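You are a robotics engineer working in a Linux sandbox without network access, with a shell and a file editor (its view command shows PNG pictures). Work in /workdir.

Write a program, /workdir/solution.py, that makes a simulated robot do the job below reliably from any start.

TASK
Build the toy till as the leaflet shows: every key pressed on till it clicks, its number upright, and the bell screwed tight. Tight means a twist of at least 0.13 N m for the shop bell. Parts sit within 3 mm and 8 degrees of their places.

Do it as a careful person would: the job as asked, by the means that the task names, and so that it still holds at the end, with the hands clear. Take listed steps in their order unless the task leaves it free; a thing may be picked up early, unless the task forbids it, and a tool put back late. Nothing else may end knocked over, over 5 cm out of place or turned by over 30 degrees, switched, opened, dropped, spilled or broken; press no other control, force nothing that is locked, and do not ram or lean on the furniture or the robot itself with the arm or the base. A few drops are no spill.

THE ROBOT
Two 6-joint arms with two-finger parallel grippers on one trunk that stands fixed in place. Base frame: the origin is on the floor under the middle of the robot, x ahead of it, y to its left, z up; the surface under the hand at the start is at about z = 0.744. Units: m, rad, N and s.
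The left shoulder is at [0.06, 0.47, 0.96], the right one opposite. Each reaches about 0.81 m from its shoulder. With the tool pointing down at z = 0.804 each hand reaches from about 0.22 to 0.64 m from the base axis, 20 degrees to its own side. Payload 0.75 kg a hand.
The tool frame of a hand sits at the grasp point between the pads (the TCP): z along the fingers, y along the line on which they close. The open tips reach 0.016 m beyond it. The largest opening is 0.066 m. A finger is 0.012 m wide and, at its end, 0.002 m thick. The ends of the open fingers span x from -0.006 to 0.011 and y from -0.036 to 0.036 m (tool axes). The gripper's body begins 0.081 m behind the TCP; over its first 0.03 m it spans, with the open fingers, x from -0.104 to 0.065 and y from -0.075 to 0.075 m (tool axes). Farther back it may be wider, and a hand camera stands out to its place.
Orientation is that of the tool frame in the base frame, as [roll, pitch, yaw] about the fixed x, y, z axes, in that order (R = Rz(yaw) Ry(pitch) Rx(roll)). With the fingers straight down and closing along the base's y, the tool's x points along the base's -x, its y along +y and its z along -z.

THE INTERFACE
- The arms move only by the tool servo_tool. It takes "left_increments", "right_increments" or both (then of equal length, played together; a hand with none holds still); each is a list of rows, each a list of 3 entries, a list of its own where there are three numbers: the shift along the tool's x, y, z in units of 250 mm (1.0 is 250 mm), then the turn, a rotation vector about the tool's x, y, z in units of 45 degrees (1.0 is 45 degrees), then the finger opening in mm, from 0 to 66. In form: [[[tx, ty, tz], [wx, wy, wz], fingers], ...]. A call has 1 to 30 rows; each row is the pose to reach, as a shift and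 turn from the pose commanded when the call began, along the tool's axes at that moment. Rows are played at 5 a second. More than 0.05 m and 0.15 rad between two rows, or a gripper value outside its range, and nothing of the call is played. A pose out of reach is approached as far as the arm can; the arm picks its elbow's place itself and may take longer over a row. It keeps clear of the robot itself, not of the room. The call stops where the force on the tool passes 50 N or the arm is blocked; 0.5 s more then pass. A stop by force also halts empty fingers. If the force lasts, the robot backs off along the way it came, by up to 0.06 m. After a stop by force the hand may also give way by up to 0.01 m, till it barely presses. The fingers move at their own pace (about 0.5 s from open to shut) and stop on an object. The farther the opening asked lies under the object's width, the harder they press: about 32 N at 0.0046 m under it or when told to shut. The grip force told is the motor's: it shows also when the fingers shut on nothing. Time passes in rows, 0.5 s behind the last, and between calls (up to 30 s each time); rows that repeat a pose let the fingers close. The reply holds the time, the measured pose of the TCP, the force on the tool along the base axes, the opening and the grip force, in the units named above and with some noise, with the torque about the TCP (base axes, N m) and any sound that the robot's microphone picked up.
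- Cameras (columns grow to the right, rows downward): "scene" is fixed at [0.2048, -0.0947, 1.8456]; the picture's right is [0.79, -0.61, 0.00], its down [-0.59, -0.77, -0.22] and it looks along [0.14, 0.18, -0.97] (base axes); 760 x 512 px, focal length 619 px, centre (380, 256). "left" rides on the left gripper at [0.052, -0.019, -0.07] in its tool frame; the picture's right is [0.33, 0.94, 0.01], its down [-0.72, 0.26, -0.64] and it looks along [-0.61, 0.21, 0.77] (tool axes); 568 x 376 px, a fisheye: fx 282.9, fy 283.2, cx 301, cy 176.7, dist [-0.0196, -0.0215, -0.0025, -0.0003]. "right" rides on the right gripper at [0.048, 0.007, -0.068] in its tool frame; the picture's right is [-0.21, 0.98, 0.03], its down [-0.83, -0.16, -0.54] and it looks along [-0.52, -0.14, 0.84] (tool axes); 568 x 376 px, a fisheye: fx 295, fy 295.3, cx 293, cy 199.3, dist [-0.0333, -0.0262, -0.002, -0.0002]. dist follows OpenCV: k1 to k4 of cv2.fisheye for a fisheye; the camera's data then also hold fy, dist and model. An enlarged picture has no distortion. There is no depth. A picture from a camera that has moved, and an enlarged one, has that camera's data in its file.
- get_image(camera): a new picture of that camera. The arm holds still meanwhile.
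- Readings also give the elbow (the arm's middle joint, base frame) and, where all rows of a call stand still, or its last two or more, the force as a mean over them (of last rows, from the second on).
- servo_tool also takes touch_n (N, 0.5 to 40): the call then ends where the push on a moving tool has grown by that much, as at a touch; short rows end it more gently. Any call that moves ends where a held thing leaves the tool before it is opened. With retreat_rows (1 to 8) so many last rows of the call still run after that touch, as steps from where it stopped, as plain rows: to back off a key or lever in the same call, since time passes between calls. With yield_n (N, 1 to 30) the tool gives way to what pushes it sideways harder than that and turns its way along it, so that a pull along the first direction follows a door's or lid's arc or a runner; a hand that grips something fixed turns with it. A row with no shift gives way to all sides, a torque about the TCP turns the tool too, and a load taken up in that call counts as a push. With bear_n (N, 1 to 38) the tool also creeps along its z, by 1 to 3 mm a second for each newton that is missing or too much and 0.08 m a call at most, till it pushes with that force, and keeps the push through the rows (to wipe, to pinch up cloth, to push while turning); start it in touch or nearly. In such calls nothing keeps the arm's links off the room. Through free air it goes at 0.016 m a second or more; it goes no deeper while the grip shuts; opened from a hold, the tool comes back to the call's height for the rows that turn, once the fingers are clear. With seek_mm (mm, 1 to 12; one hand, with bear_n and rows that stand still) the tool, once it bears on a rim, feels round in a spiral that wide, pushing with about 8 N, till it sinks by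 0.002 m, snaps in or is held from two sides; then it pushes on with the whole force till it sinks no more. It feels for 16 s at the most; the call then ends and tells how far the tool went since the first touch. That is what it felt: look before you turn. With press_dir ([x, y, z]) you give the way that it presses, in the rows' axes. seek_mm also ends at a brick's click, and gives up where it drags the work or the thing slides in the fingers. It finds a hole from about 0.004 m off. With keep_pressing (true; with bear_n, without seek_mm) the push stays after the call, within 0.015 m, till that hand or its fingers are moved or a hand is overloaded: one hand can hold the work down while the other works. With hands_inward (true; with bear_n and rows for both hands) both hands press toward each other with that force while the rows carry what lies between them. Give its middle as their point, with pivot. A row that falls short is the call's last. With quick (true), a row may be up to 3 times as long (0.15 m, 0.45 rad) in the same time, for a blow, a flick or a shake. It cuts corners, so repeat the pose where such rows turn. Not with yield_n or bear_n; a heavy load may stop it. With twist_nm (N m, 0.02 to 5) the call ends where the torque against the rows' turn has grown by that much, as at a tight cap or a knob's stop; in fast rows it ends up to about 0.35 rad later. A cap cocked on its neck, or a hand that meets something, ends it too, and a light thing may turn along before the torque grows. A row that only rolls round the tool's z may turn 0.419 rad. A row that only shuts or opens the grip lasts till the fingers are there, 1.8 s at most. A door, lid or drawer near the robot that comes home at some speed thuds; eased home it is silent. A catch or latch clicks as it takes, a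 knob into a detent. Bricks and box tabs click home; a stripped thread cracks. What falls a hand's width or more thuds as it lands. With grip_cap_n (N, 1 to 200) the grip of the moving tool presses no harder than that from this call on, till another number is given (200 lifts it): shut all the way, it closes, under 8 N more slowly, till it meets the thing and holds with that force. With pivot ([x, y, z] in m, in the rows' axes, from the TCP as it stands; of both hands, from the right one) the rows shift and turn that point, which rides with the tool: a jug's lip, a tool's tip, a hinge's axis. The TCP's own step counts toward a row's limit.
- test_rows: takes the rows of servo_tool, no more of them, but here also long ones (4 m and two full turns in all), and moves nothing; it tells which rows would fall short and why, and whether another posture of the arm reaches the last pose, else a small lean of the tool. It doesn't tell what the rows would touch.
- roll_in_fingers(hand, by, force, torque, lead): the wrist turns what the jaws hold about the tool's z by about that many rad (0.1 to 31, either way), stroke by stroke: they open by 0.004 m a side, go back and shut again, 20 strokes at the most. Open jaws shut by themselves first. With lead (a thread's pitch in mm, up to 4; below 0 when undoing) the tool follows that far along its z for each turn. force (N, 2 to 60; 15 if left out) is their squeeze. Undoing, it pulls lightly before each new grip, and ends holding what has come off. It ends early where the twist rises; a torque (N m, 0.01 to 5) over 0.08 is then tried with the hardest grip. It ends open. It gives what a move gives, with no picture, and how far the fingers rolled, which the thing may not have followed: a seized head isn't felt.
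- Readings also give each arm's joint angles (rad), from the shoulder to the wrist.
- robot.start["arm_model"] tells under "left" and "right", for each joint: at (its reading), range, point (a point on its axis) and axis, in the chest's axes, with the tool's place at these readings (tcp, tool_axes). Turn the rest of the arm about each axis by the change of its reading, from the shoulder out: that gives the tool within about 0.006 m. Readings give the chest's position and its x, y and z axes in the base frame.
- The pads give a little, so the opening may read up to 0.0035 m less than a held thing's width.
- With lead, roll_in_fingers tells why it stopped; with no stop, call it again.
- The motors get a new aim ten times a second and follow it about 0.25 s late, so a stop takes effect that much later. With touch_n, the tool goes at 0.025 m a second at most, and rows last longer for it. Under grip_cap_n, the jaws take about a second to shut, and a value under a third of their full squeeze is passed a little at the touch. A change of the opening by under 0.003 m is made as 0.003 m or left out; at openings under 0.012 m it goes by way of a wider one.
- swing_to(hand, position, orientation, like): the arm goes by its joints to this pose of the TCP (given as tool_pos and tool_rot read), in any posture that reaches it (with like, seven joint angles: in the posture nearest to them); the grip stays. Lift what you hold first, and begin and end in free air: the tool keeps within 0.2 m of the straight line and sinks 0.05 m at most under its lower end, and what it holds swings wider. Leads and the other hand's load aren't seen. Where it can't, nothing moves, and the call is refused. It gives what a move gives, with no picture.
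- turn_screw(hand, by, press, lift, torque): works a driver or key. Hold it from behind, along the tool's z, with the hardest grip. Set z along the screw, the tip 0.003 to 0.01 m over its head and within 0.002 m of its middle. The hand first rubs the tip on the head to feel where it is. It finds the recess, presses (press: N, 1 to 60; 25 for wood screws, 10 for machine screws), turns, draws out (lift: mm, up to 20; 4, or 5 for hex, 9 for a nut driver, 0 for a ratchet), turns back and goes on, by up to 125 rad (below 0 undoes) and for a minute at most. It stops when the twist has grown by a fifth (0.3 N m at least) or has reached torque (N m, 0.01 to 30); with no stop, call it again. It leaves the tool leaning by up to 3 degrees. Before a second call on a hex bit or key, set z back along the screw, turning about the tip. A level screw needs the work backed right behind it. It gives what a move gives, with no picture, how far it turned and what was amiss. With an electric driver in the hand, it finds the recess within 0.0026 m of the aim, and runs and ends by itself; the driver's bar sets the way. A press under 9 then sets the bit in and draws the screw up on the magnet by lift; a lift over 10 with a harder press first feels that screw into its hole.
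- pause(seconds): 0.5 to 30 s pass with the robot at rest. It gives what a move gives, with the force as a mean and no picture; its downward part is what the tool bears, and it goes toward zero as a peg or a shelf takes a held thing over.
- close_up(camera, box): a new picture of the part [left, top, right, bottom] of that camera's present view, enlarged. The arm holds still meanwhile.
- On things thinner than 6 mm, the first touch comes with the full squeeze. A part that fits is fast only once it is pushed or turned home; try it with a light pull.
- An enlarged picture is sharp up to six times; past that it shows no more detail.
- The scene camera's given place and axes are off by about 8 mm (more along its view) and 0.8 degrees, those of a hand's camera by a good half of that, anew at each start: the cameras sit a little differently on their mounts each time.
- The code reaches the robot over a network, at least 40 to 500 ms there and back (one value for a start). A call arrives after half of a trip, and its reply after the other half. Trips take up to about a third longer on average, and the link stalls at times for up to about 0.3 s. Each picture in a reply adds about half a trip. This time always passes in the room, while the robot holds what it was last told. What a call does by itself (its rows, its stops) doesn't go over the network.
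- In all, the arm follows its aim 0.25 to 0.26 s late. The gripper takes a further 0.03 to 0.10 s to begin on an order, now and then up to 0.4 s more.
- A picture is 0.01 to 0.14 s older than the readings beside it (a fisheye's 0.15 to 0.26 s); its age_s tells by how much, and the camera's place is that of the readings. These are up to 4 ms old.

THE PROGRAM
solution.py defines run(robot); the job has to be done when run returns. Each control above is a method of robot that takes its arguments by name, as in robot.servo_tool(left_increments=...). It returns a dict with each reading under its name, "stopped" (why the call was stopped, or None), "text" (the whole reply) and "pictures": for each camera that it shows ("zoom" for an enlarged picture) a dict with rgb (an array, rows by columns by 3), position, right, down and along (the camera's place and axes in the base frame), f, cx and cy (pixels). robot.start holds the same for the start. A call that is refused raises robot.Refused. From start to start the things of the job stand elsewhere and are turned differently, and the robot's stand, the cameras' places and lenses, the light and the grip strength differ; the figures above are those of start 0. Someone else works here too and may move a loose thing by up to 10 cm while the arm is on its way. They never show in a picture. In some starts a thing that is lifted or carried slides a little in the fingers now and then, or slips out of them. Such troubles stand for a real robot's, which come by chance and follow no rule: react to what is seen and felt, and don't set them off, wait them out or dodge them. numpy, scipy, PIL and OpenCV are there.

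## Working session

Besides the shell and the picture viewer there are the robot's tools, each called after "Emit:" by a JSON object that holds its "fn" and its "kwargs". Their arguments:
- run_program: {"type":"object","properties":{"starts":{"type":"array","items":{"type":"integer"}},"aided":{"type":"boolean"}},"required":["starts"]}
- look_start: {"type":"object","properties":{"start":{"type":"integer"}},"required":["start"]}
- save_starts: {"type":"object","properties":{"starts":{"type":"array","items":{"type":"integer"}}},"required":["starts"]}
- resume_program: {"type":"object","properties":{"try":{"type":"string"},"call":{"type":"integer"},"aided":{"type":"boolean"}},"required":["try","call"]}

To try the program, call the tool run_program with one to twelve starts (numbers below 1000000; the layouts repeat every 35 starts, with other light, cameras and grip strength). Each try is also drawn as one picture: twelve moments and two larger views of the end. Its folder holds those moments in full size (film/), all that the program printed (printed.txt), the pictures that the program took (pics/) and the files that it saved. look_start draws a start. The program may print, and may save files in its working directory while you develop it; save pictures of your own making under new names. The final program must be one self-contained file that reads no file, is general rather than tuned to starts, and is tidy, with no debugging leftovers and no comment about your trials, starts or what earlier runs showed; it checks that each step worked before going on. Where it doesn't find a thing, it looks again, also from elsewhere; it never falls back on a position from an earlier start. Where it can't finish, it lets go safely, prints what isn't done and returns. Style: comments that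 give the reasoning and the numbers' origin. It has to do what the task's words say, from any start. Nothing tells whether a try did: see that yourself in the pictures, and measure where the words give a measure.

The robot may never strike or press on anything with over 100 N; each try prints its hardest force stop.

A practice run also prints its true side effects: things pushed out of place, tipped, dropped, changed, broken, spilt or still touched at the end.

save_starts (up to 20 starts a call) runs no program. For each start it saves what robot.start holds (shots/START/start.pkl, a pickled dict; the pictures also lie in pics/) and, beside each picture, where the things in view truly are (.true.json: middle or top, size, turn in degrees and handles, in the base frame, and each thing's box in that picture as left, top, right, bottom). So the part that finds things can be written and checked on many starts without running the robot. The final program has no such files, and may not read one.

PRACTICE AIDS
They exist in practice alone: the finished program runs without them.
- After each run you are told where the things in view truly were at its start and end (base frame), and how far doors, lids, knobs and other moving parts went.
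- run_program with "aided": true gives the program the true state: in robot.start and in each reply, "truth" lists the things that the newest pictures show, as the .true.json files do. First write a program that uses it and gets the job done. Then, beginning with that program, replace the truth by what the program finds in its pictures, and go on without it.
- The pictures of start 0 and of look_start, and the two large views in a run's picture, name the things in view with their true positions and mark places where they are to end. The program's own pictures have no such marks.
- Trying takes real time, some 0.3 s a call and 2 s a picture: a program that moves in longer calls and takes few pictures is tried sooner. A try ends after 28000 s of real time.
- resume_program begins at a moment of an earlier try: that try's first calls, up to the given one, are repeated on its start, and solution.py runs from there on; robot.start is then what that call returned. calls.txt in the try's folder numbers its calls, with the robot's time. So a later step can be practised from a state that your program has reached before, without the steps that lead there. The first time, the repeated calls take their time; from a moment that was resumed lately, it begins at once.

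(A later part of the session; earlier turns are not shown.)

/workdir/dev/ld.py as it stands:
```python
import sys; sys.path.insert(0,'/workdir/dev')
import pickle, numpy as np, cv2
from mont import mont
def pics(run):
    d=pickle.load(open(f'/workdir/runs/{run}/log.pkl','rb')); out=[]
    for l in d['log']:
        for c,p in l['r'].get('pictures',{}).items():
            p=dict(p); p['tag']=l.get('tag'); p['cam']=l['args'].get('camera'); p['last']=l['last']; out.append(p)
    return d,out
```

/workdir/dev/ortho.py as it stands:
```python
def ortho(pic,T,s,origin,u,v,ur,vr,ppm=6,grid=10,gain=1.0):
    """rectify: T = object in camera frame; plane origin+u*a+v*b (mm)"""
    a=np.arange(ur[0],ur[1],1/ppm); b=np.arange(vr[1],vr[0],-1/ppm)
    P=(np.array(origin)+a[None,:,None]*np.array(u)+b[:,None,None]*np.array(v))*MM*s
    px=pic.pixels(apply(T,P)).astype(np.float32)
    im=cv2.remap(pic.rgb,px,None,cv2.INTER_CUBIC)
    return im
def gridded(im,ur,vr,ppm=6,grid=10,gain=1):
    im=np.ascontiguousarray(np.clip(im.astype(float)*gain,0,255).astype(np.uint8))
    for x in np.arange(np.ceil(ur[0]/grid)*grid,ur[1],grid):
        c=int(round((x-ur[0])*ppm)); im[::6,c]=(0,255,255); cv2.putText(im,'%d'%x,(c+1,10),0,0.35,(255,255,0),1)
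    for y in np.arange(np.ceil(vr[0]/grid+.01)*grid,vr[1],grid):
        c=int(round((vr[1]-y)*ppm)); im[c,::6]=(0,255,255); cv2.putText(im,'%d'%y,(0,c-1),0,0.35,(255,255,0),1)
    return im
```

```bash
cd /workdir; cat src/i_hand.py; cat dev/raw.py; ls runs/055_start228/pics | grep png | tr '\n' ' '
```

```text
# ---------------------------------------------------------------- taking and setting down

HOVER = 0.05                                         # over a grasp; the post's top is 36 mm over the fingertips
CARRY = 0.045                                        # a part is carried this high, which clears all others but the post
WEIGHTS = {"till": 5.0, "drawer": 1.5}               # N, by the arm's sag under them; the other parts weigh next to nothing


class Handler(Planner):
    """Takes parts up and sets them down, looking before and after."""

    def see_again(self, arm, part):
        """Looks whether a part still lies as it did, within a few mm, and notes how it lies now."""
        was, rack = part.pose, self.parts["rack"]
        if part.on is rack:
            pic = arm.look(apply(rack.pose, rack.points * [1.2, 1.8, 3]))
            others = self.hiding(pic, [rack] + [coin for coin in self.pieces if coin.on is rack])
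            T, share = settle_lying(pic, rack, rack.pose, others, 8 * MM)
            if share > 0.6:
                self.put(rack, T)
            score, T = next(((s, P) for coin, s, P in coins_in_rack(pic, self.parts, T, others) if coin is part), (0, None))
        else:
            pic = arm.look_at(apply(was, part.middle), part.radius + 0.02)
            others = self.hiding(pic, [part])
            # Where a side is as bright as the table, the outline may settle beside the part; then nearer guesses are tried.
            score, T = -1, None
            for x, y, reach in np.array([(0, 0, 8), (0, 0, 1), (2, 0, 1), (-2, 0, 1), (0, 2, 1), (0, -2, 1)]) * MM:
                if score < SURE:
                    fit = settle_lying(pic, part, shifted(was, [x, y, 0]), others, reach, self.astray(part))
                    score, T = max((score, T), judge(pic, part, *fit, others, True), key=lambda verdict: verdict[0])
        note("see_again", part.name, score, T if T is None else step_to(was, T) * 1e3)
        if score == 0:
            self.find(part, was[:3, 3])
            track = np.vstack([apply(P, 1.2 * part.points) for P in (was, part.pose)])      # it may have shoved others on its way
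            for other in self.pieces:
                if other is not part and other.on is None and other.pose is not None and overlap(track, apply(other.pose, other.points)):
                    self.find(other, other.pose[:3, 3])
            return False
        part.pose, part.score = T, max(score, part.score)
        return np.all(np.abs(step_to(was, T)) < [6 * MM] * 3 + [0.15] * 3)

    def check_on(self, part):
        arm = self.nearest_arm(part.pose[:3, 3])
        if self.view_from(arm, part.pose[:3, 3], 0.24):
            self.see_again(arm, part)

    def see_till(self, arm, reach=8 * MM):
        """Measures the till from where the hand is."""
        till = self.till
        pic = arm.look(apply(till.pose, TILL[0].points * self.scale * 1.15))
        others = self.hiding(pic, [till] + [part for part in self.pieces if part.on is till]) + self.in_hand(arm)
        solids, level = self.built(pic), levelled(till.pose, till.pose[2, 3])
        T, share = settle(pic, solids, level, others, reach)
        if share < 0.75:
            T, share = max((T, share), settle(pic, solids, level, others, 0.025), key=lambda f: f[1])
        note("see_till", share, step_to(till.pose, T) * 1e3)
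        if share < (0.5 if norm((T - level)[:3, 3]) < 3 * MM else 0.6):
            raise Trouble("the till is not seen where it was")
        self.put(till, T)

    @staticmethod
    def in_hand(arm):
        return [(arm.part.solids, inv(arm.chain.mount) @ arm.held)] if arm.part else []

    @staticmethod
    def see_held(arm):
        """Measures how the part sits in the fingers, and tells whether it was seen there.

        It is taken to slide, and to swivel only if nothing else fits: given that freedom, an outline settles on a bevel's inner edges.
        """
        part, mount = arm.part, arm.chain.mount
        if not arm.holding:
            raise Trouble(f"the {part} has slipped out of the fingers")
        if part.name == "bell":                      # it mirrors the fingers, and shows no outline between them
            return False
        pic = arm.look(apply(arm.tool @ arm.held, part.middle + (part.points - part.middle) * (1 + 0.012 / part.radius)))
        ray = unit((apply(arm.held, part.middle) - mount[:3, 3]) * [1, 0, 1])

        def fitted(reach, depth, swivel=0):
            held = pose(FINGERTIP / 2 + depth * ray, Ry(swivel * DEG)) @ pose(-FINGERTIP / 2) @ arm.held
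            prior = belief([4 * MM, 0.2 * MM, 2 * MM, 0.005, 0.1 if swivel else 0.003, 0.005], held)
            rough = fit_shape(pic, part.solids, inv(mount) @ held, prior, reach, pic.fingers, reach / 14)
            return fit_shape(pic, part.solids, rough.T, prior, MM, pic.fingers, 0.2 * MM)

        best = fitted(4 * MM, 0)
        if best.share < 0.85:                        # it may have slid farther; that has to fit clearly better
            rival = max(fitted(3 * MM, -3 * MM), fitted(3 * MM, 3 * MM), fitted(9 * MM, 0), key=lambda f: f.share)
            best = rival if rival.share > max(best.share + 0.12, 0.8) else best
        if best.share < 0.7:
            rival = max((fitted(6 * MM, 0, swivel) for swivel in (-25, -10, 10, 25)), key=lambda f: f.share)
            best = rival if rival.share > 0.92 else best
        note("see_held", part.name, best.share, arm.gap * 1e3, best.share and step_to(np.eye(4), mount @ best.T @ inv(arm.held)) * 1e3)
        if best.share > 0.55:
            arm.held = mount @ best.T
        return best.share > 0.7

    @staticmethod
    def steer(arm, T, within, way=Z, tries=3):
        """Trims the tool till the fingertips are near where T has them, and tells how near; along way, a third counts.

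        Each order lands about 1 mm off at random, so this is a matter of trying again.
        """
        for k in range(tries + 1):
            miss = apply(T, FINGERTIP) - apply(arm.tool, FINGERTIP)
            off = norm(miss - 2 / 3 * (miss @ way) * way)
            if off < within or k == tries:
                note("steer", k, miss * 1e3)
                return off
            arm.trim(T)

    def take(self, arm, part, width, tool):
        """From the hover over a part: down, with the fingers as wide as its neighbours allow, and grip."""
        ways = width + 2 * LEEWAY * np.array([2.4, 2, 1.5, 1])
        free = self.crowding(arm, np.array([tool] * 3), ways[:3] + 4 * MM, self.obstacles(part)[:1]) == 0
        arm.grip(ways[np.argmax([*free, True])])
        part.tried.append(tool)
        arm.check(arm.line(raised(tool, 0.5 * MM), 0.08))
        if self.steer(arm, tool, 2 * MM, tool[:3, 1]) > 6 * MM:
            raise Trouble(f"the fingers don't get down beside the {part}")
        arm.check(arm.grip(0, 2))
        note("grip", part.name, arm.gap * 1e3, width * 1e3, arm.reply[arm.hand + "_grip_force"])
        if not -min(4.5 * MM, 0.7 * width) < arm.gap - width < 2.5 * MM:      # the pads give up to 3.5 mm; a wider gap means it is askew
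            raise Trouble(f"the fingers shut to {arm.gap / MM:.1f} mm on the {part}")
        part.tried.pop()
        grasps = (part.twins[:, None] @ part.grasps).reshape(-1, 4, 4)
        found = inv(part.pose) @ arm.tool
        grasp = grasps[np.argmin(np.sum((grasps - found) ** 2 * [1, 1, 1, 1e3], (1, 2)))]
        arm.part, arm.held = part, inv(nudge(grasp, step_to(grasp, found) * [1, 0, 1, 0, 1, 0]))
        arm.span, arm.origin, arm.load = arm.gap, part.pose, WEIGHTS.get(part.name, 0.0)
        part.pose = part.on = None

    @staticmethod
    def let_go(arm, T, leeway=LEEWAY):
        """Opens the fingers a little, with the part at rest at pose T, and draws the hand up.

        A light part can cling to a pad. Shutting the fingers over it tells; then it is pressed down and let go again.
        """
        part, tool, arm.load = arm.part, arm.tool, 0.0
        for _ in range(3):
            arm.grip(arm.span + 2 * leeway + MM, 2)
            part.pose, arm.part = T, None
            arm.rise(HOVER, 0.1)
            arm.grip(0)
            if arm.gap < 2 * MM:
                return arm.check(arm.grip(OPEN))
            part.pose, arm.part = None, part
            arm.check(arm.line(raised(tool, -2 * MM), 0.04, learn=False))
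        part.on = None
        raise Trouble(f"the {part} clings to the fingers")

    def tool_for(self, arm, T, seating=False):
        """The tool's pose that has the held part at pose T, or at a twin of it."""
        cost, tools = self.holds(arm, arm.part, T[None], self.obstacles(arm.part, 10.0), seating,
                                 (inv(arm.held)[None], np.array([arm.gap])))
        if np.isinf(cost[0, 0]):
            raise Trouble(f"the {arm.part} has turned in the fingers")
        return tools[0, 0]

    def set_down(self, arm, T):
        """Lays the held part at pose T, unless the camera sees or the hand feels that something has been put there."""
        part = arm.part
        self.travel(arm, raised(self.tool_for(arm, T), CARRY))
        self.see_held(arm)
        ground = np.vstack([np.r_[T[:2, 3], self.table] + circle(share * (part.radius + 0.012), 0) for share in (0.3, 0.7, 1)])
        view = Overview(arm.look_at(ground.mean(0), part.radius + 0.06), self.table)
        coloured = (view.tints != GREY) & ~view.covered(self.hiding(view.pic, ()) + self.in_hand(arm), 4)
        note("set_down", view.shows(coloured, ground).mean())
        if T is arm.origin or view.shows(coloured, ground).mean() < 0.08:
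            arm.load = 0.0                           # the table is to bear it
            arm.line(self.tool_for(arm, T), 0.05, learn=False)
            note("down", (arm.tool @ arm.held - T)[:3, 3] * 1e3)
            if T is arm.origin or (arm.tool @ arm.held - T)[2, 3] < 7 * MM:
                return self.let_go(arm, T)
        self.floor = stamp(np.uint8(self.floor), ground, 0) > 0
        raise Trouble(f"something lies where the {part} was to be set down")

    def put_aside(self, arm):
        """Lays the held part on free table: back where it lay; else upright if the hand can; else as it hangs in the fingers."""
        part, grasp = arm.part, (inv(arm.held)[None], np.array([arm.gap]))
        obstacles = self.obstacles(part, 10.0)
        vacant = self.heights()[cells_of(apply(arm.origin, edge_points(part.solids[:1])))].max() < self.table + 5 * MM
        for R in [None] * bool(vacant and part.name not in SLOTS) + [part.rests[0][0][:3, :3], (arm.tool @ arm.held)[:3, :3]]:
            poses = arm.origin[None] if R is None else self.lying(part, R)
            cost = self.holds(arm, part, poses, obstacles, grasps=grasp)[0][:, 0] if len(poses) else [np.inf]
            if np.min(cost) < 10:
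                return self.set_down(arm, arm.origin if R is None else poses[np.argmin(cost)])
        self.set_down(arm, arm.origin)

    def fetch(self, part, park=False):
        """Gets the part into a hand that can seat it; or, to park it, onto free table.

        A part that has not moved, yet doesn't show from two sides close by, is taken as it was measured from farther off.
        """
        unseen = 0
        for _ in range(8):
            arm, width, tool, stopover = self.plan(part, park)
            was, arm.opening = part.pose, OPEN
            self.travel(arm, raised(tool, HOVER))
            if unseen > 1 or self.see_again(arm, part):
                self.take(arm, part, width, part.pose @ inv(was) @ tool)
                arm.rise(CARRY)
                self.see_held(arm)
                if stopover is not None:
                    self.set_down(arm, stopover)
                if stopover is None or park:
                    return arm
                unseen = 0
            elif norm((part.pose - was)[:3, 3]) < 6 * MM:
                part.tried.append(tool)
                unseen += 1
        raise Trouble(f"the {part} could not be taken")

    def in_the_way(self, part):
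        """Whether a part lies on the till's site; or on its way there, unless it can't be moved and the till must go over it."""
        points = apply(part.pose, part.points)
        return overlap(self.footprint(self.site, 0.01, part), points) or overlap(self.swept(), points) and self.movable(part)

    def clear_site(self):
        """Parks what lies on the till's site or close behind it; then makes sure that nothing near it has been moved onto it meanwhile."""
        def behind(part):
            return self.shielded(part, self.site[None])[0] and self.movable(part)

        for again in range(3):
            for part in sorted(self.loose, key=lambda p: -p.pose[1, 3]):
                if self.in_the_way(part) or not again and behind(part):
                    self.fetch(part, park=True)
            for part in sorted(self.loose, key=lambda p: p.pose[1, 3]):
                if overlap(self.footprint(self.site, 0.1), apply(part.pose, part.points)):
                    self.check_on(part)
            if not any(map(self.in_the_way, self.loose)):
                return
        raise Trouble("the till's site can't be cleared")

    def routes_to(self, site):
        """The till's poses on the way to a site, straight or bowed to a side. It turns late, when it is clear of its neighbours."""
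        start = self.till.pose
        shift, angle = (site - start)[:3, 3], yaw_of(site @ inv(start))
        for bow in (0, 0.02, -0.02, 0.04, -0.04, 0.06, -0.06):
            yield np.array([pose(start[:3, 3] + s * shift + bow * np.sin(np.pi * s) * Y, Rz(s * s * angle) @ start[:3, :3])
                            for s in np.linspace(0, 1, 13)])

    def carries(self, arm, route, obstacles):
        """For each grasp, the costs of carrying the till from the start of a route to each of its poses, and from each to its end."""
        till = self.till
        tips = till.grasps[:, :3, 3] + till.grasps[:, :3, :3] @ FINGERTIP
        cost, tools = self.holds(arm, till, route, obstacles)
        cost += 30 * norm(tips[:, :2] * (1 - np.abs(till.grasps[:, :2, 1])))             # off its middle, it would swivel between the pads
        # A stretched arm barely lifts the till. Leaning the tool brings the wrist, 0.2 m behind it, nearer the shoulder.
        cost += (np.maximum(norm(tools[..., :2, 3] - 0.2 * tools[..., :2, 2] - arm.chain.shoulder[:2]) - 0.48, 0) / 0.04) ** 2
        some = np.isfinite(cost).any(0)
        own = [(cv2.dilate(self.heights(self.pieces), disc(2 * MM)), np.inf)]             # a leaning hand may meet the till itself
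        cost[:, some] += self.crowding(arm, till.pose @ till.grasps[some], till.widths[some] + 4 * LEEWAY, own)
        angles = arm.chain.ik_many((route[:, None] @ till.grasps).reshape(-1, 4, 4))[0].reshape(*cost.shape, 6)
        breaks = np.cumsum(np.isinf(cost) | (np.abs(np.diff(angles, axis=0, prepend=angles[:1])).max(2) > 0.7), 0)
        return np.where(breaks == 0, cost[0] + cost, np.inf), np.where(breaks == breaks[-1], cost + cost[-1], np.inf)

    def till_move(self, sites, prices):
        """Settles on one of these sites and on the route there, on which the till may be set down once for a fresh grasp.

        Gives the first leg: the arm, its grasp's number, and the till's poses.
        """
        till, obstacles, arms, least = self.till, self.obstacles(self.till), list(self.arms.values()), np.inf
        fixed = np.maximum(self.heights([till, *filter(self.movable, self.pieces)]), self.clutter) > self.table + MM
        no_room = fixed | ~self.floor
        ground = np.vstack([share * edge_points(till.solids[:1]) for share in np.linspace(0.2, 1.1, 7)])
        for site, price in zip(sites, prices):
            if price >= least:
                break
            route = min(self.routes_to(site), key=lambda poses: sum(fixed[cells_of(apply(T, ground))].sum() for T in poses[2:]))
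            there, onward = np.stack([self.carries(arm, route, obstacles) for arm in arms], 1)
            stops = [np.inf if no_room[cells_of(apply(T, ground))].any() else 2 * REGRASP for T in route[1:-1]]
            totals = price + there + np.r_[np.inf, stops + onward.min((0, 2))[1:-1], 0][:, None]
            if totals.min() < least:
                a, stop, k = np.unravel_index(totals.argmin(), totals.shape)
                least, self.site, self.route = totals.min(), site, route
        if np.isinf(least):
            self.site = None
            raise Trouble("no hand can carry the till")
        note("till_move", least, arms[a].hand, till.grasps[k], self.site, stop)
        return arms[a], k, self.route[:stop + 1]

    def carry_till(self, arm, k, route):
        """Carries the till along a route by a key's stem."""
        till = self.till
        grasp, arm.opening = till.grasps[k], OPEN
        self.travel(arm, raised(till.pose @ grasp, HOVER))
        self.see_till(arm)
        # It is carried low, in case it slips, and lifted higher only if it has to pass over something.
        passed = np.any([stamp(np.zeros(GRID, np.uint8), apply(T, 1.03 * till.points), 1) for T in route[1:]], 0)
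        lift = np.clip(np.maximum(self.heights([till]), self.clutter)[passed].max() - self.table + 0.025, 0.035, 0.085)
        way = [arm.near(raised(T @ grasp, min(lift, 0.03 + 0.015 * n))) for n, T in enumerate(route)]
        self.take(arm, till, till.widths[k], till.pose @ grasp)
        # So loaded, the joints' friction alone can read as enough force for a stop; then the way is taken up again.
        for _ in range(4):
            if not arm.follow([way[:1], way], 0.05) or not arm.holding:
                break
            way = way[np.argmin(norm(way - arm.angles)):]
        arm.load = 0.0
        if not arm.holding or norm((arm.tool - route[-1] @ grasp)[:2, 3]) > 0.03:
            raise Trouble("the till could not be carried to its site")
        arm.check(arm.line(route[-1] @ grasp, 0.04, learn=False))
        self.let_go(arm, route[-1])
        self.see_till(arm, 0.02)

    def bring_till(self):
        """Clears a site that both hands reach, and brings the till there."""
        if self.site is None:
            self.till_move(*self.sites())
        for _ in range(3):
            leg = self.till_move([self.site], [0])
            self.clear_site()
            checkpoint(self, "parked")
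            self.carry_till(*leg)
            if np.all(np.abs(step_to(self.site, self.till.pose)) < [0.015] * 3 + [0.15] * 3):
                self.site, self.route = self.till.pose, [self.till.pose]
                return
        raise Trouble("the till has not come to its site")

    def recover(self):
        """After a trouble: empties the hands, draws them up, and finds out anew where the things near them are."""
        spot = self.arms[self.busy].tool[:3, 3]
        for arm in sorted(self.arms.values(), key=lambda a: a.hand != self.busy):
            if arm.part is self.till:
                T, arm.load = levelled(arm.tool @ arm.held, self.table), 0.0
                if arm.holding:
                    arm.follow([[arm.near(T @ inv(arm.held))]], 0.04, False)
                self.let_go(arm, T)
            elif arm.holding:
                arm.part.tried.append(arm.tool)
                self.withdraw(arm)
                self.see_held(arm)
                self.put_aside(arm)
            elif arm.hand == self.busy:
                arm.part, arm.load = None, 0.0
                arm.grip(max(arm.opening, arm.gap + LEEWAY))
                arm.rise(HOVER * (arm.tool[2, 3] < self.table + 0.2))
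        self.find_till_again()
        for part in self.pieces:
            if part.pose is None or part.on is None and part.score < LIKELY:
                self.find(part, spot)
            elif part.on is None and norm((part.pose[:3, 3] - spot)[:2]) < part.radius + 0.13:
                self.check_on(part)

    def withdraw(self, arm):
        """Draws the held part out of its seat, if it is in it."""
        x, y, z = (inv(self.seat_of(arm.part)) @ arm.tool @ arm.held)[:3, 3]
        if arm.part.name == "drawer" and abs(x) < 0.02 and y > -0.07 and z < 0.01:
            arm.check(arm.line(shifted(arm.tool, (-0.075 - y) * self.till.pose[:3, 1]), 0.04, learn=False))
        arm.rise(0.03)
# usage: raw.py 051_223 cols size n... -> /tmp/a.png
import sys,glob,cv2,numpy as np,json,os
d='/workdir/runs/'+sys.argv[1].replace('_','_start'); cols,S=int(sys.argv[2]),int(sys.argv[3]); ims=[]
for a in sys.argv[4:]:
    for n in range(int(a.split('-')[0]),int(a.split('-')[-1])+1):
        f=f'{d}/pics/{n:03d}_zoom.png'
        if not os.path.exists(f): continue
        im=cv2.imread(f)[::-1,::-1]; j=json.load(open(f[:-3]+'json')); s=S/max(im.shape[:2]); im=cv2.resize(im,None,fx=s,fy=s,interpolation=cv2.INTER_AREA)
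        c=np.zeros((S,S,3),np.uint8); c[:im.shape[0],:im.shape[1]]=im
        cv2.putText(c,f"{n} "+' '.join('%.2f'%v for v in j['position']),(3,14),0,0.45,(0,255,255),1); ims.append(c)
while len(ims)%cols: ims.append(ims[0]*0)
cv2.imwrite('/tmp/a.png',np.vstack([np.hstack(ims[i:i+cols]) for i in range(0,len(ims),cols)]))
000_left.png 000_right.png 000_scene.png 005_zoom.png 007_zoom.png 008_zoom.png 011_zoom.png 016_zoom.png 021_zoom.png 024_zoom.png 027_zoom.png 031_zoom.png 036_zoom.png 038_zoom.png 039_zoom.png 042_zoom.png 048_zoom.png 052_zoom.png 055_zoom.png 058_zoom.png 062_zoom.png 067_zoom.png 068_zoom.png 069_zoom.png 070_zoom.png 071_zoom.png 072_zoom.png 073_zoom.png 074_zoom.png 075_zoom.png 078_zoom.png 079_zoom.png 080_zoom.png 081_zoom.png 082_zoom.png 084_zoom.png 085_zoom.png 086_zoom.png 088_zoom.png 090_zoom.png 091_zoom.png 092_zoom.png 093_zoom.png 096_zoom.png 097_zoom.png 098_zoom.png 099_zoom.png 100_zoom.png 101_zoom.png 102_zoom.png 103_zoom.png 104_zoom.png 105_zoom.png 108_zoom.png 109_zoom.png 110_zoom.png 111_zoom.png 112_zoom.png 113_zoom.png 114_zoom.png 115_zoom.png 116_zoom.png 117_zoom.png 118_zoom.png 119_zoom.png 120_zoom.png 122_zoom.png 124_zoom.png 125_zoom.png 126_zoom.png 127_zoom.png 128_zoom.png 129_zoom.png 131_zoom.png 132_zoom.png 133_zoom.png 134_zoom.png 136_zoom.png 137_zoom.png 138_zoom.png 139_zoom.png 141_zoom.png 142_zoom.png 143_zoom.png 145_zoom.png 146_zoom.png 147_zoom.png 148_zoom.png 153_zoom.png 154_zoom.png 155_zoom.png 156_zoom.png 157_zoom.png 159_zoom.png 160_zoom.png 161_zoom.png 162_zoom.png 164_zoom.png 165_zoom.png 166_zoom.png 167_zoom.png 168_zoom.png 169_zoom.png 172_zoom.png 173_zoom.png 174_zoom.png 176_zoom.png 177_zoom.png 178_zoom.png 179_zoom.png 182_zoom.png 183_zoom.png 184_zoom.png 185_zoom.png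 186_zoom.png 187_zoom.png 188_zoom.png 190_zoom.png 191_zoom.png 192_zoom.png 193_zoom.png 194_zoom.png 195_zoom.png 198_zoom.png 199_zoom.png 201_zoom.png 203_zoom.png 206_zoom.png 210_zoom.png 216_zoom.png 218_zoom.png 219_zoom.png 227_zoom.png 233_zoom.png 235_zoom.png 236_zoom.png 246_zoom.png 252_zoom.png 255_zoom.png 256_zoom.png 268_zoom.png 273_zoom.png 277_zoom.png 278_zoom.png 288_zoom.png 293_zoom.png 298_zoom.png 299_zoom.png 308_zoom.png 310_zoom.png 311_zoom.png 313_zoom.png 314_zoom.png 315_zoom.png 316_zoom.png 317_zoom.png 318_zoom.png 319_zoom.png 323_zoom.png 324_zoom.png 325_zoom.png 326_zoom.png 327_zoom.png 328_zoom.png 332_zoom.png 333_zoom.png 334_zoom.png 335_zoom.png 336_zoom.png 337_zoom.png 342_zoom.png 343_zoom.png 346_zoom.png 351_zoom.png 353_zoom.png 354_zoom.png 362_zoom.png 367_zoom.png 371_zoom.png 372_zoom.png 379_zoom.png 381_zoom.png 383_zoom.png 387_zoom.png 389_zoom.png 391_zoom.png 393_zoom.png 395_zoom.png 400_zoom.png 413_zoom.png 417_zoom.png 422_zoom.png 423_zoom.png 425_zoom.png 426_zoom.png 429_zoom.png 430_zoom.png 434_zoom.png 435_zoom.png 438_zoom.png 439_zoom.png 441_zoom.png 442_zoom.png 444_zoom.png 445_zoom.png 451_zoom.png 452_zoom.png 454_zoom.png 461_zoom.png 462_zoom.png 464_zoom.png 465_zoom.png 468_zoom.png 469_zoom.png 474_zoom.png 475_zoom.png 479_zoom.png 480_zoom.png 485_zoom.png 487_zoom.png 490_zoom.png 495_zoom.png 499_zoom.png 501_zoom.png 503_zoom.png 505_zoom.png 507_zoom.png 513_zoom.png 515_zoom.png 520_zoom.png 523_zoom.png 525_zoom.png 527_zoom.png 532_zoom.png 534_zoom.png 536_zoom.png 539_zoom.png 543_zoom.png 546_zoom.png 548_zoom.png 551_zoom.png 555_zoom.png 557_zoom.png 560_zoom.png 563_zoom.png 564_zoom.png 568_zoom.png 570_zoom.png 572_zoom.png 575_zoom.png 577_zoom.png 579_zoom.png 581_zoom.png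 583_zoom.png 585_zoom.png 587_zoom.png 592_zoom.png 594_zoom.png 596_zoom.png 599_zoom.png 601_zoom.png 603_zoom.png 605_zoom.png 607_zoom.png 609_zoom.png 614_zoom.png 617_zoom.png 620_zoom.png 625_zoom.png 629_zoom.png 631_zoom.png 633_zoom.png 635_zoom.png 637_zoom.png 639_zoom.png 642_zoom.png 644_zoom.png 646_zoom.png 648_zoom.png 654_zoom.png 656_zoom.png 658_zoom.png 660_zoom.png 662_zoom.png 664_zoom.png 667_zoom.png 669_zoom.png 671_zoom.png 675_zoom.png 678_zoom.png 681_zoom.png 684_zoom.png 685_zoom.png 689_zoom.png 691_zoom.png 693_zoom.png 695_zoom.png 697_zoom.png 699_zoom.png 701_zoom.png 703_zoom.png 705_zoom.png 708_zoom.png 713_zoom.png 715_zoom.png 717_zoom.png 719_zoom.png 721_zoom.png 723_zoom.png 725_zoom.png 727_zoom.png 729_zoom.png 734_zoom.png 737_zoom.png 741_zoom.png 745_zoom.png 749_zoom.png 751_zoom.png 753_zoom.png 755_zoom.png 757_zoom.png 759_zoom.png 762_zoom.png 764_zoom.png 766_zoom.png 768_zoom.png 774_zoom.png 776_zoom.png 778_zoom.png 780_zoom.png 782_zoom.png 784_zoom.png 787_zoom.png 789_zoom.png 791_zoom.png 795_zoom.png 797_zoom.png 800_zoom.png 804_zoom.png 805_zoom.png 809_zoom.png 811_zoom.png 813_zoom.png 815_zoom.png 817_zoom.png 819_zoom.png 821_zoom.png 823_zoom.png 825_zoom.png 827_zoom.png 832_zoom.png 834_zoom.png 836_zoom.png 838_zoom.png 841_zoom.png 843_zoom.png 845_zoom.png 847_zoom.png 849_zoom.png 
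```

```bash
cd /workdir; sed -n 255,346p src/g_cell.py; cat src/b_models.py; cat src/b_parts.py
```

```text
            points = ground[stuff] + [0, 0, level]
            for view, mask in zip(views, known):
                tops[view.shows(view.bare | (mask & (level > 0.05)), points)] = level
        clutter = np.zeros(len(ground), np.float32)
        clutter[stuff] = tops
        clutter = cv2.morphologyEx(clutter.reshape(shape), cv2.MORPH_OPEN, np.ones((3, 3)))
        labels = cv2.connectedComponents(np.uint8(clutter > 0))[1]
        size = np.sqrt(np.bincount(labels.ravel()))[labels] * 2 * CELL
        clutter[size < 0.042] = 0                    # smaller than any stand: glare, or a part
        towers = np.float32(0.28) * (clutter > 0.1) * (size > 0.12)       # too wide to see past; the carton on its end is that high
        self.clutter, towers = (np.float32(self.table) + grid.repeat(2, 0).repeat(2, 1) for grid in (clutter, towers))
        self.towers = cv2.dilate(towers, disc(0.012))                     # what the map and the hand may be off together
        floor = np.uint8(bare.reshape(shape).repeat(2, 0).repeat(2, 1))
        for part in self.parts.values():
            if part.pose is not None:
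                stamp(floor, apply(part.pose, part.points), 1)
        self.floor = (cv2.morphologyEx(floor, cv2.MORPH_CLOSE, disc(0.024)) > 0) & (self.clutter < self.table + MM)

    def first_sight(self, arm):
        """The till's fit from a high lookout over the middle of the table, or from beside that."""
        side = np.sign(arm.chain.shoulder[1])
        for x, y in ((0.5, 0), (0.5, -0.15 * side), (0.5, 0.15 * side), (0.6, 0), (0.35, 0)):
            for lean in np.arange(15, 60, 5) * DEG:
                angles = arm.chain.ik(lookout(arm, np.array([x, y, self.table]), 0.46, lean, 0), 0.01)
                if angles is not None:
                    arm.swing(angles)
                    pic = arm.look_at(np.array([x, y, self.table]), 0.36)
                    fit = find_till(pic, self.table)
                    if fit.share > 0.7:
                        return pic.pose @ fit.T
                    break
        raise Trouble("the till is not to be seen")

    def circle_till(self, arm):
        """Looks at the till from varied postures, and at the fingers. Gives the sightings, and the best fit of the fingers."""
        till, sightings, fingers = self.first_sight(arm), [], Fit(None)
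        for distance, lean, spin, side in ((0.38, 25, -120, 10), (0.25, 0, -70, -20), (0.36, 50, -25, 20), (0.25, 0, 0, 0),
                                           (0.40, 20, 35, -25), (0.25, 10, 80, 20), (0.30, 40, 130, -10)):
            middle = apply(till, [0, 0, DECK * MM])
            views = [lookout(arm, middle, distance, (lean + more) * DEG, spin * DEG, side * DEG) for more in range(0, 45, 5)]
            angles, ok = arm.chain.ik_many(np.array(views), 0.02)
            ok &= np.array([apply(T, FINGERTIP)[2] for T in views]) > self.table + 0.125
            if not ok.any():
                continue
            arm.follow([angles[ok][:1]])
            pic = arm.look(apply(till, TILL[0].points * 1.25))
            fit = Fit(inv(pic.pose) @ till)
            for reach, slack in ((0.05, 2 * MM), (0.012, MM), (0.003, 0.25 * MM)):
                fit = fit_shape(pic, TILL, fit.T, belief([0.03] * 3 + [0.1] * 3), reach, pic.fingers, slack)
            if fit.share < 0.75:
                fit = find_till(pic, till[2, 3])
            if fit.share > 0.75:
                sightings.append((arm.hand, arm.q, fit))
                till = pic.pose @ fit.T
            if fingers.share < 0.97:
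                fingers = max(self.see_fingers(arm), fingers, key=lambda f: f.share)
                arm.chain.mount = inv(fingers.T)
        arm.follow([[REST]])
        return sightings, fingers

    def measure_up(self):
        """Calibrates both arms on the till. Its views agree to a misfit of 1 or so, unless it has been moved between them."""
        chains = {hand: arm.chain for hand, arm in self.arms.items()}
        for allowed in (1.3, 1.8, 2.5):
            for arm in self.arms.values():
                arm.chain.offsets, arm.chain.mount = np.zeros(6), arm.chain.told_mount
                arm.swing(REST)
            sightings, fingers = zip(*map(self.circle_till, self.arms.values()))
            if min(map(len, sightings)) < 4 or min(fit.share for fit in fingers) < 0.85:
                continue
            hand, q, fit = sightings[-1][-1]
            till = levelled(chains[hand].fk(q) @ chains[hand].mount @ fit.T, self.table)
            till, scale, misfit = calibrate(chains, sum(sightings, []), dict(zip(HANDS, fingers)), till)
            note("calibrated", list(map(len, sightings)), scale, misfit, till, [c.offsets * 1e3 for c in chains.values()])
            if misfit < allowed:
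                self.parts, self.scale, self.table = kit(scale), scale, till[2, 3]
                self.till.pose, self.till.score = till, 1.0
                return
        raise Trouble("the cameras could not be calibrated")

    @staticmethod
    def see_fingers(arm):
        pic = arm.look_at(apply(arm.tool, FINGERTIP / 2), 0.058)
        solids = [s.moved(pose([0, side * arm.gap / 2, 0])) for side in (1, -1) for s in FINGERS[side]]
        fits = []
        for depth in (-9 * MM, 0, 9 * MM):           # only the short tips tell the depth, so start from several
            fit = Fit(inv(nudge(arm.chain.told_mount, [0, 0, depth, 0, 0, 0])))
            for reach, slack in ((0.015, MM), (0.003, 0.4 * MM), (0.001, 0.15 * MM)):
                guess = pose(fit.T[:3, 3], arm.chain.told_mount[:3, :3].T)
                fit = fit_shape(pic, solids, guess, belief([0.01] * 3 + [0.007] * 3), reach, slack=slack)
            fits.append(fit)
        return max(fits, key=lambda f: f.share)


# ---------------------------------------------------------------- the kit's shapes

# What tells a colour from its surroundings: weights on the step in log red, green and blue
# across its outline, and a weight on the step's size for colours that may be lighter or darker.
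LOOKS = {
    "red": (2, -2, 0, 0), "cream": (-2, 2, 0, 0), "dark": (-2.5, 0, 0, 0), "shade": (-2, -2, 0, 0),
    "blue": (-2, 0, 2, 0), "yellow": (0, 2, -2, 0), "green": (-2.5, 2.5, 0, 0), "wood": (3, 0, -3, 0),
    "brown": (0, 0, 0, 3), "grey": (0, 0, 0, 7), "chrome": (0, 0, 0, 10),
}


class Solid:
    """A convex piece of a shape, from points in mm. Without a look it only hides or is in the way."""

    def __init__(self, look, *rings, edges=True):
        self.look, self.edges, self.points = look, edges, np.vstack(rings) * MM
        self.planes = np.unique(ConvexHull(self.points).equations.round(7), axis=0)
        self.middle = (self.points.min(0) + self.points.max(0)) / 2
        self.radius = norm(self.points - self.middle).max()

    def resized(self, scale):
        return Solid(self.look, self.points * scale / MM, edges=self.edges)

    def moved(self, T, edges=True):
        return Solid(self.look, apply(T, self.points) / MM, edges=self.edges and edges)


def ring(width, depth, z, radius=0.0, x=0.0, y=0.0):
    """A level rectangle with rounded corners."""
    arc = np.linspace(0, np.pi / 2, 4 if radius else 1)
    return np.array([(x + sx * (width / 2 + radius * (np.cos(a) - 1)), y + sy * (depth / 2 + radius * (np.sin(a) - 1)), z)
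                     for sx in (1, -1) for sy in (1, -1) for a in arc])


def circle(radius, at, axis=2, middle=(0, 0, 0), count=32):
    a = np.arange(count) * 2 * np.pi / count
    return np.roll(np.c_[radius * np.cos(a), radius * np.sin(a), np.full(count, at)], axis + 1, 1) + middle


def block(look, width, depth, low, high, radius=0.0, x=0.0, y=0.0, edges=True, bevel=0.0):
    top = ring(width - 2 * bevel, depth - 2 * bevel, high, max(radius - bevel, 0), x, y)
    return Solid(look, ring(width, depth, low, radius, x, y), ring(width, depth, high - bevel, radius, x, y), top, edges=edges)


def lathed(look, profile, axis=2, middle=(0, 0, 0), edges=True):
    """A round solid from (radius, place along the axis) pairs."""
    count = 32 if max(profile)[0] > 10 else 16
    return Solid(look, *[circle(radius, at, axis, middle, count) for radius, at in profile], edges=edges)


def edge_points(solids, spacing=8 * MM):
    """Points along the edges of solids, for telling what they would touch."""
    ends = np.vstack([s.points[ConvexHull(s.points).simplices[:, [0, 1, 1, 2, 2, 0]].reshape(-1, 2)] for s in solids])
    points = np.vstack([s.points for s in solids] + [np.linspace(a, b, 2 + int(norm(b - a) / spacing)) for a, b in ends])
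    return points[np.unique(np.rint(points / spacing), axis=0, return_index=True)[1]]


# Sizes are in mm at the kit's middle size; all parts grow or shrink by one factor, found at the start.
# They are the parts' own, measured from camera pictures. The till's frame: x to the right,
# y to the back, z up from the middle of its underside. A part in its place has the same axes.
DECK, STEM_TOP, SLOT_TOP, SOCKET_TOP, STUD_TOP, FORK_TOP, SILL = 50.0, 58.1, 61.45, 63.5, 71.0, 77.6, 6.0
KEY_ROWS = ("789", "456", "1230")                    # the leaflet's view from above, back row first
STEMS = {name: ((-84, -48, -12, 26)[column], 13.9 - 36 * row)
         for row, names in enumerate(KEY_ROWS) for column, name in enumerate(names)}
STEMS["total"] = (26, -4.1)
SLOTS = {"brown": (-64.1, 26), "silver": (-34.1, 30), "gold": (-4.1, 34)}     # y, and the coin's diameter
SOCKET, STUD, FORKS = (-48, 59.9), (10, 57.9), (78, 51.9)


def till_solids():
    solids = [Solid("red", ring(217, 161, 0, 1), ring(220, 164, 2.8, 2), ring(220, 164, 48.1, 2), ring(216.6, 160.6, 49.8, 1)),
              block("cream", 146.5, 110.6, 49.8, DECK, 5.3, -29, -22)]
    solids += [block("dark", 8.75, 35.65 if name == "total" else 8.75, DECK, STEM_TOP, 0, *at) for name, at in STEMS.items()]
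    solids += [block("dark", size + 0.7, 5.63, SLOT_TOP, SLOT_TOP + 0.02, 0, 80, y) for y, size in SLOTS.values()]
    solids += [block("red", 4, 27, 49.8, FORK_TOP, 0, FORKS[0] + dx, FORKS[1], False) for dx in (-20, 20)]
    return solids + [block("red", 44, 84, 49.8, SLOT_TOP, 3, 80, -34, False),
                     block("red", 26, 26, 49.8, SOCKET_TOP, 3, *SOCKET, False), block(None, 9, 9, 49.8, STUD_TOP, 3, *STUD)]


def finger(side):
    """One finger at zero opening, in the tool's frame: the tapered end, whose outline is fitted, and its root."""
    flip = np.array([1, side, 1])
    tip = np.array([(x, y, 16.3) for x in (-1.7, 8.3) for y in (0, 1.7)]) * flip
    waist = np.array([(-13.8, 3.3, -18), (17, 3.3, -18), (-13, 17, -18), (15, 17.1, -18)]) * flip
    return [Solid("dark", tip, waist),
            Solid("dark", waist, ring(58, 21, -42, 0, 0, 15) * flip, ring(58, 20, -58, 0, 0, 16) * flip,
                  ring(40, 19, -77, 0, 0, 16.5) * flip, edges=False)]


TILL = till_solids()
SIDES = [block(None, w, d, 0, 44, 0, x, y) for w, d, x, y in ((220, 0.4, 0, -82), (220, 0.4, 0, 82), (0.4, 164, -110, 0), (0.4, 164, 110, 0))]
FINGERS = {side: finger(side) for side in (1, -1)}
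FINGERTIP = np.array([3.3, 0, 16.3]) * MM            # midway between the ends of the fingers
GRIPPER = [block(None, 44, 152, -101, -77), block(None, 64, 64, -220, -85, 0, -6),          # rail, motors
           Solid(None, ring(16, 46, -94, 0, -96), ring(80, 46, -118, 0, -76), ring(50, 46, -140, 0, -62))]
FINGER_POINTS = np.vstack([FINGERS[1][0].points, edge_points(FINGERS[1][:1], 6 * MM), edge_points(FINGERS[1][1:], 14 * MM)])
GRIPPER_POINTS, CAMERA_POINTS = edge_points(GRIPPER, 20 * MM), edge_points([block(None, 30, 30, -26, 8, 6, 4)], 12 * MM)


# The printed signs as pen strokes: x,y in mm on the key's top, strokes parted by semicolons.
STROKES = {
    "0": "0,5 2,4 3,1 3,-1 2,-4 0,-5 -2,-4 -3,-1 -3,1 -2,4 0,5; -4,-7.3 4,-7.3",
    "1": "-2,3 0,5 0,-5; -2,-5 2,-5",
    "2": "-3,3 -2,5 1,5 3,3 2,0 -2,-3 -3,-5 3,-5",
    "3": "-3,3 -1,5 1,5 3,3 2,1 0,0 2,-1 3,-3 1,-5 -1,-5 -3,-3",
    "4": "2,-5 2,5 1,5 -3.5,-2.7 3.5,-2.7",
    "5": "2.5,5 -2,5 -3,0 0,1 2,0 3,-2 2,-4.5 0,-5 -3,-4",
    "6": "3,4 1,5 -1,5 -3,1 -3,-2 -1,-5 1,-5 3,-2 2,1 -1,1 -3,-1; -4,-7.3 4,-7.3",
    "7": "-3,5 3,5 0,-1 -1,-5",
    "8": "0,0 2,1 3,3 1,5 -1,5 -3,3 -2,1 2,-1 3,-3 1,-5 -1,-5 -3,-3 -2,-1 0,0; -4,-7.3 4,-7.3",
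    "9": "-3,-4 -1,-5 1,-5 3,-1 3,2 1,5 -1,5 -3,2 -2,-1 1,-1 3,1; -4,-7.3 4,-7.3",
    "total": "-4.5,2.6 4.5,2.6; -4.5,-2.6 4.5,-2.6",
}
X, Y, Z = np.eye(3)


def sign_image(name):
    """The sign at 2 px a mm, 18 mm square."""
    image = np.zeros((144, 144), np.float32)
    for stroke in STROKES[name].split(";"):
        points = np.array([pair.split(",") for pair in stroke.split()], float)
        cv2.polylines(image, [np.int32(points * 8 + 72)], False, 1, 10 if points[0, 1] < -7 else 16)
    return cv2.GaussianBlur(cv2.resize(image, (36, 36), interpolation=cv2.INTER_AREA), (0, 0), 0.8)


SIGNS = {name: sign_image(name) for name in STROKES}
SIGNS["socket"] = cv2.GaussianBlur(np.pad(np.ones((18, 18), np.float32), 9), (0, 0), 0.8)        # the 9 mm hole in a key's underside


def turns(axis, count, flip=None):
    """Equal turns about an axis; with flip, each also after a half turn about that other axis."""
    flips = [np.eye(3)] if flip is None else [np.eye(3), turn(flip * np.pi)]
    return np.array([pose(R=turn(axis * 2 * np.pi * k / count) @ F) for F in flips for k in range(count)])


class Part:
    """One piece of the kit: its shape, how it is held, where it belongs, and where it is.

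    grips: (point, closing axis, width, how far the fingertips pass the point), in mm;
    twins: turns that leave it as good as it was; lookalikes: turns that leave its outline as it was;
    rests: the ways it can lie, as (turn, the yaw after which that repeats), the usual one first.
    """

    def __init__(self, name, colour, scale, solids, place, grips, rests, twins=turns(Z, 1), lookalikes=turns(Z, 1)):
        self.name, self.colour, self.scale = name, colour, scale
        self.solids = [solid.resized(scale) for solid in solids]
        self.points = np.vstack([solid.points for solid in self.solids])
        self.points = self.points[ConvexHull(self.points).vertices]
        self.middle = (self.points.min(0) + self.points.max(0)) / 2
        self.radius = norm(self.points - self.middle).max()
        self.place = pose(np.array(place) * MM * scale)
        self.twins, self.lookalikes = twins, lookalikes
        # A grasp is the tool's pose in the part's frame: each grip from every side, but no two that twins make alike.
        self.grasps, self.widths = np.zeros((0, 4, 4)), []
        for (point, axis, width, beyond), way, angle in itertools.product(grips, (1, -1), np.arange(0, 360, 7.5)):
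            R = turn(axis * angle * DEG) @ np.c_[np.cross(way * axis, -Z if axis[2] == 0 else Y), way * axis, -Z if axis[2] == 0 else Y]
            tip = FINGERTIP * [name != "bell", 1, 1]             # the bell has to turn on the wrist's own axis
            grasp = pose((point + R[:, 2] * beyond) * MM * scale - R @ tip, R)
            if not np.any(np.abs((twins @ grasp)[:, None] - self.grasps).max((2, 3)) < 1e-6):
                self.grasps, self.widths = np.r_[self.grasps, [grasp]], np.r_[self.widths, width * MM * scale]
        self.rests = [(pose([0, 0, -(self.points @ R[2]).min()], R), period * DEG) for R, period in rests]
        self.done = self.clicked = False
        self.tried = []                              # the tool's poses at failed attempts; the next had better come from another side
        self.lose()

    def lose(self):
        """pose: where it is; score: how good that sighting was; on: the rack or the till, if it rides on one."""
        self.pose, self.score, self.on = None, 0.0, None

    def __str__(self):
        return f"key {self.name}" if self.name in STEMS else f"{self.name} coin" if self.name in SLOTS else self.name


def kit(scale):
    """The till, the rack in which the coins come, and then the pieces in the leaflet's order."""
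    level, on_side, on_end = np.eye(3), Rx(90 * DEG), Ry(90 * DEG)
    parts = [Part("till", "red", scale, TILL, (0, 0, 0),
                  [((*STEMS[name], 55), axis, 8.75, 3) for name, axis in (("total", X), ("9", X), ("9", Y), ("6", X), ("6", Y))],
                  [(level, 360)]),
             Part("rack", "wood", scale, [block("wood", 151.3, 41.4, 0, 13, 3, bevel=0.5)], (0, 0, 0), [], [(level, 180)])]

    shape = [block("yellow", 150, 112, 3, 34, 5.5), block("yellow", 150, 112, 2, 3, 1.5), block(None, 146, 108, 0, 2),
             lathed("blue", ((6.4, -56), (9.1, -73), (6.6, -78)), 1, (0, 0, 18))]
    shape += [block("shade", 45.5, 103.2, 34, 34.02, 0, x) for x in (-48.85, 0, 48.85)]
    grips = [((0, y, 20), X, 51.8, 4) for y in (-24, -12, 0)]                           # across both dividers
    grips += [((x, y, 22), Y, 4, 3) for x, y in ((-49, -54), (49, -54), (0, 54))]       # by the front or back wall
    grips += [((x, 0, 22), X, 3, 3) for x in (-73.3, 73.3)]                             # by a side wall
    parts.append(Part("drawer", "yellow", scale, shape, (0, -24.7, SILL), grips, [(level, 360)], lookalikes=turns(Z, 2)))

    dome = [(17 * np.cos(a), 5.5 + 9.3 * np.sin(a)) for a in np.linspace(0, 1.4, 6)]
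    shape = [lathed("chrome", ((17, -7), (17, 5.5))), lathed("chrome", dome, edges=False),
             lathed("chrome", ((2.5, 14.5), (3.1, 20), (2, 21.4)), edges=False)]
    parts.append(Part("bell", "chrome", scale, shape, (*STUD, 65.4), [((0, 0, 0), Y, 34, 3.5)], [(level, 1)], turns(Z, 24)))

    for name in [*"".join(KEY_ROWS), "total"]:
        colour = "green" if name == "total" else "blue" if name in "789" else "yellow" if name in "456" else "grey"
        shape = [block(colour, 20.85, 56.85 if name == "total" else 20.85, -7.5, 7.5, 2.85, bevel=1)]
        common = name, colour, scale, shape, (*STEMS[name], DECK + 7.5)
        if name == "total":
            parts.append(Part(*common, [((0, 0, 0), X, 21, 3.5), ((0, 0, 0), Y, 57, 3.5)], [(level, 180), (on_end, 180)],
                              turns(Z, 2), turns(Z, 2, X)))
        else:
            parts.append(Part(*common, [((0, 0, 0), axis, 21, 3.5) for axis in (X, Y)], [(level, 90), (on_side, 180)],
                              lookalikes=turns(Z, 4, X)))

    for name, colour in (("brown", "brown"), ("silver", "grey"), ("gold", "brown")):
        y, r = SLOTS[name][0], SLOTS[name][1] / 2
        shape = [lathed(colour, ((r - 0.7, -2.5), (r, -1.8), (r, 1.8), (r - 0.7, 2.5)), 1)]
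        # By its faces; or, to stand a flat coin up, by its rim with the corners of fingers that lean 45 degrees.
        grips = [((0, 0, 0), Y, 5, -2.5), ((0, 4.2, 0), X, 2 * r, 5)]
        parts.append(Part(name, colour, scale, shape, (80, y, DECK + r), grips, [(on_side, 1), (level, 180)], turns(Y, 48, Z)))

    shape = [lathed("grey", ((15.8, -16), (15.8, 16)), 0), lathed("blue", ((3, -28), (3.9, -27), (3.9, 27), (3, 28)), 0)]
    parts.append(Part("roll", "grey", scale, shape, (*FORKS, 70.6), [((0, 0, 0), Y, 31.6, 7)], [(level, 180)], turns(X, 2, Z)))

    shape = [Solid("grey", ring(19, 19, -21.4, 1), ring(22, 22, -19.9, 1.8), ring(22, 22, 17.3, 1.8), ring(19, 19, 18.8, 1)),
             block("grey", 14, 14, -33, -21.4), block("grey", 14, 14, 18.8, 33, bevel=2)]
    parts.append(Part("post", "grey", scale, shape, (*SOCKET, SOCKET_TOP + 21.4), [((0, 0, 3), Y, 22, 6)],
                      [(level, 90), (on_side, 360)], turns(Z, 4)))

    shape = [block("blue", 84, 24, -20, 20, 3, bevel=1.5)]
    parts.append(Part("display", "blue", scale, shape, (*SOCKET, SOCKET_TOP + 60.2), [((0, 0, 0), Y, 24, 3), ((0, 0, 0), Z, 40, 3)],
                      [(level, 180), (on_side, 180), (on_end, 180)], lookalikes=turns(Z, 2, X)))
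    return {part.name: part for part in parts}
```

```bash
cd /workdir; python3 dev/raw.py 055_228 6 300 308-400; cat dev/common.py
```

```text
import sys,time,glob; sys.path.insert(0,'/workdir/dev')
from ld import *
for f in sorted(glob.glob('/workdir/src/[a-y]_*.py'))+['/workdir/dev/ba.py']: exec(compile(open(f).read(),f,'exec'))
np.set_printoptions(precision=1,suppress=True,linewidth=200)
def fing(ch,gap): return [(FINGERS[s],inv(ch.mount)@pose([0,s*gap/2,0])) for s in(1,-1)]
def calpic(p,CH):
    h=p['cam']; c=CH[h]; q=c.ik_many(toolT(p['last'],h)[None])[0][0]
    pic=Picture(p,c.fk(q+c.offsets)@c.mount); pic.others=fing(c,p['last'][h+'_finger_gap']); return pic
exec(open('/workdir/dev/ortho.py').read())
def note(*a): pass
def stream(path):
    out=[]
    with open(path,'rb') as f:
        while True:
            try: out.append(pickle.load(f))
            except EOFError: return out
def looks(run,lo=0,hi=10**9):
    out=[]
    for d in stream(f'/workdir/runs/{run}/looks.pkl'):
        if not lo<=d['n']<=hi: continue
        rgb=cv2.imdecode(d['png'],1) if d['file'] is None else np.ascontiguousarray(cv2.imread(f"/workdir/runs/{run}/pics/{d['file']}")[...,::-1])
        p=Picture(dict(rgb=rgb,f=d['f'],cx=d['centre'][0]+.5,cy=d['centre'][1]+.5),d['pose'],[(FINGERS[s],inv(d['mount'])@pose([0,s*d['gap']/2,0])) for s in(1,-1)])
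        p.n,p.hand,p.q,p.gap,p.mount=d['n'],d['hand'],d['q'],d['gap'],d['mount']; out.append(p)
    return out
def start_of(run):
    st,d=pickle.load(open(sorted(glob.glob(f'/workdir/runs/{run}/cp/*.pkl'),key=lambda f:int(f.split('/')[-1][:-4]))[0],'rb'))
    for p in st['pictures'].values(): p['rgb']=np.zeros(p['shape'],np.uint8)
    return st,d[1]
import json
NAMES={'till body':'till','cash insert':'drawer','display post':'post','price display':'display','paper roll':'roll','gold play coin':'gold','silver play coin':'silver','brown play coin':'brown',**{f'number {w} key':str(i) for i,w in enumerate('zero one two three four five six seven eight nine'.split())}}
def truth(s,till):
    T={NAMES[t['name']]:pose([*t['centre'][:2],t['foot_top_z'][0]],Rz(t['yaw']*DEG)) for t in json.load(open(glob.glob(f'/workdir/shots/{s}/pics/*scene.true.json')[0]))['things']}
    return {k:till@inv(T['till'])@v for k,v in T.items()}
class D(dict): __getattr__=dict.get
def adjust(make,par,O,free=None,its=9,reach=.008):
    """O: [pic,guess,scale,others,prior]"""
    for it in range(its):
        sl=(1.0 if it<its/3 else 0.5 if it<its*2/3 else 0.25)*MM; F=[]
        for pic,g,s,oth,pr in O:
            f=fit_shape(pic,[x.resized(s) for x in make(D(par))],g,pr,reach,oth,sl); f.guess,f.prior=g,pr; F.append(f)
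        par,sd,r=bundle(lambda p:make(D(p)),par,free or list(par),[(o[0],f,o[2]) for o,f in zip(O,F) if f.share>.4],sig=0.7,slack=sl)
    print(round(r,2),' '.join(f'{k}={par[k]:.2f}({sd[k]:.2f})' for k in sd),np.round([f.share*100 for f in F]).astype(int))
    return par,F
_t=open('/workdir/dev/devtail.py').read(); _pk=pickle; _ST={}
exec(_t[_t.index('def _fmt'):_t.index('def note')]+_t[_t.index('def restore'):_t.index('_run=run')])
def cell_at(run,n=None,cls=None):
    class R: start={}
    fs=sorted(glob.glob(f'/workdir/runs/{run}/cp/*.pkl'),key=lambda f:int(f.split('/')[-1][:-4]))
    return restore(cls or globals().get('Builder') or globals().get('Handler') or globals().get('Planner') or Cell,R(),fs[n or 0] if not n or n<20 else f'/workdir/runs/{run}/cp/{n}.pkl')
def mapimg(c):
    im=np.zeros(GRID+(3,),np.uint8); im[c.floor]=(90,90,90); im[c.clutter>c.table+MM]=(150,100,40)
    h=c.heights(); im[h>c.table+MM]=(60,120,220)
    if getattr(c,'site',None) is not None: cv2.polylines(im,[cv2.convexHull(np.int32(np.stack(cells_of(c.footprint(c.site))[::-1],-1)))],True,(255,255,0))
    im=np.ascontiguousarray(im[::-1,::-1])
    for p in c.parts.values():
        if p.pose is not None: i,j=cells_of(p.pose[:3,3]); cv2.putText(im,p.name[:3],(int(GRID[1]-j-3),int(GRID[0]-i+3)),0,0.35,(255,255,255))
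    return im[60:430,130:770]
```

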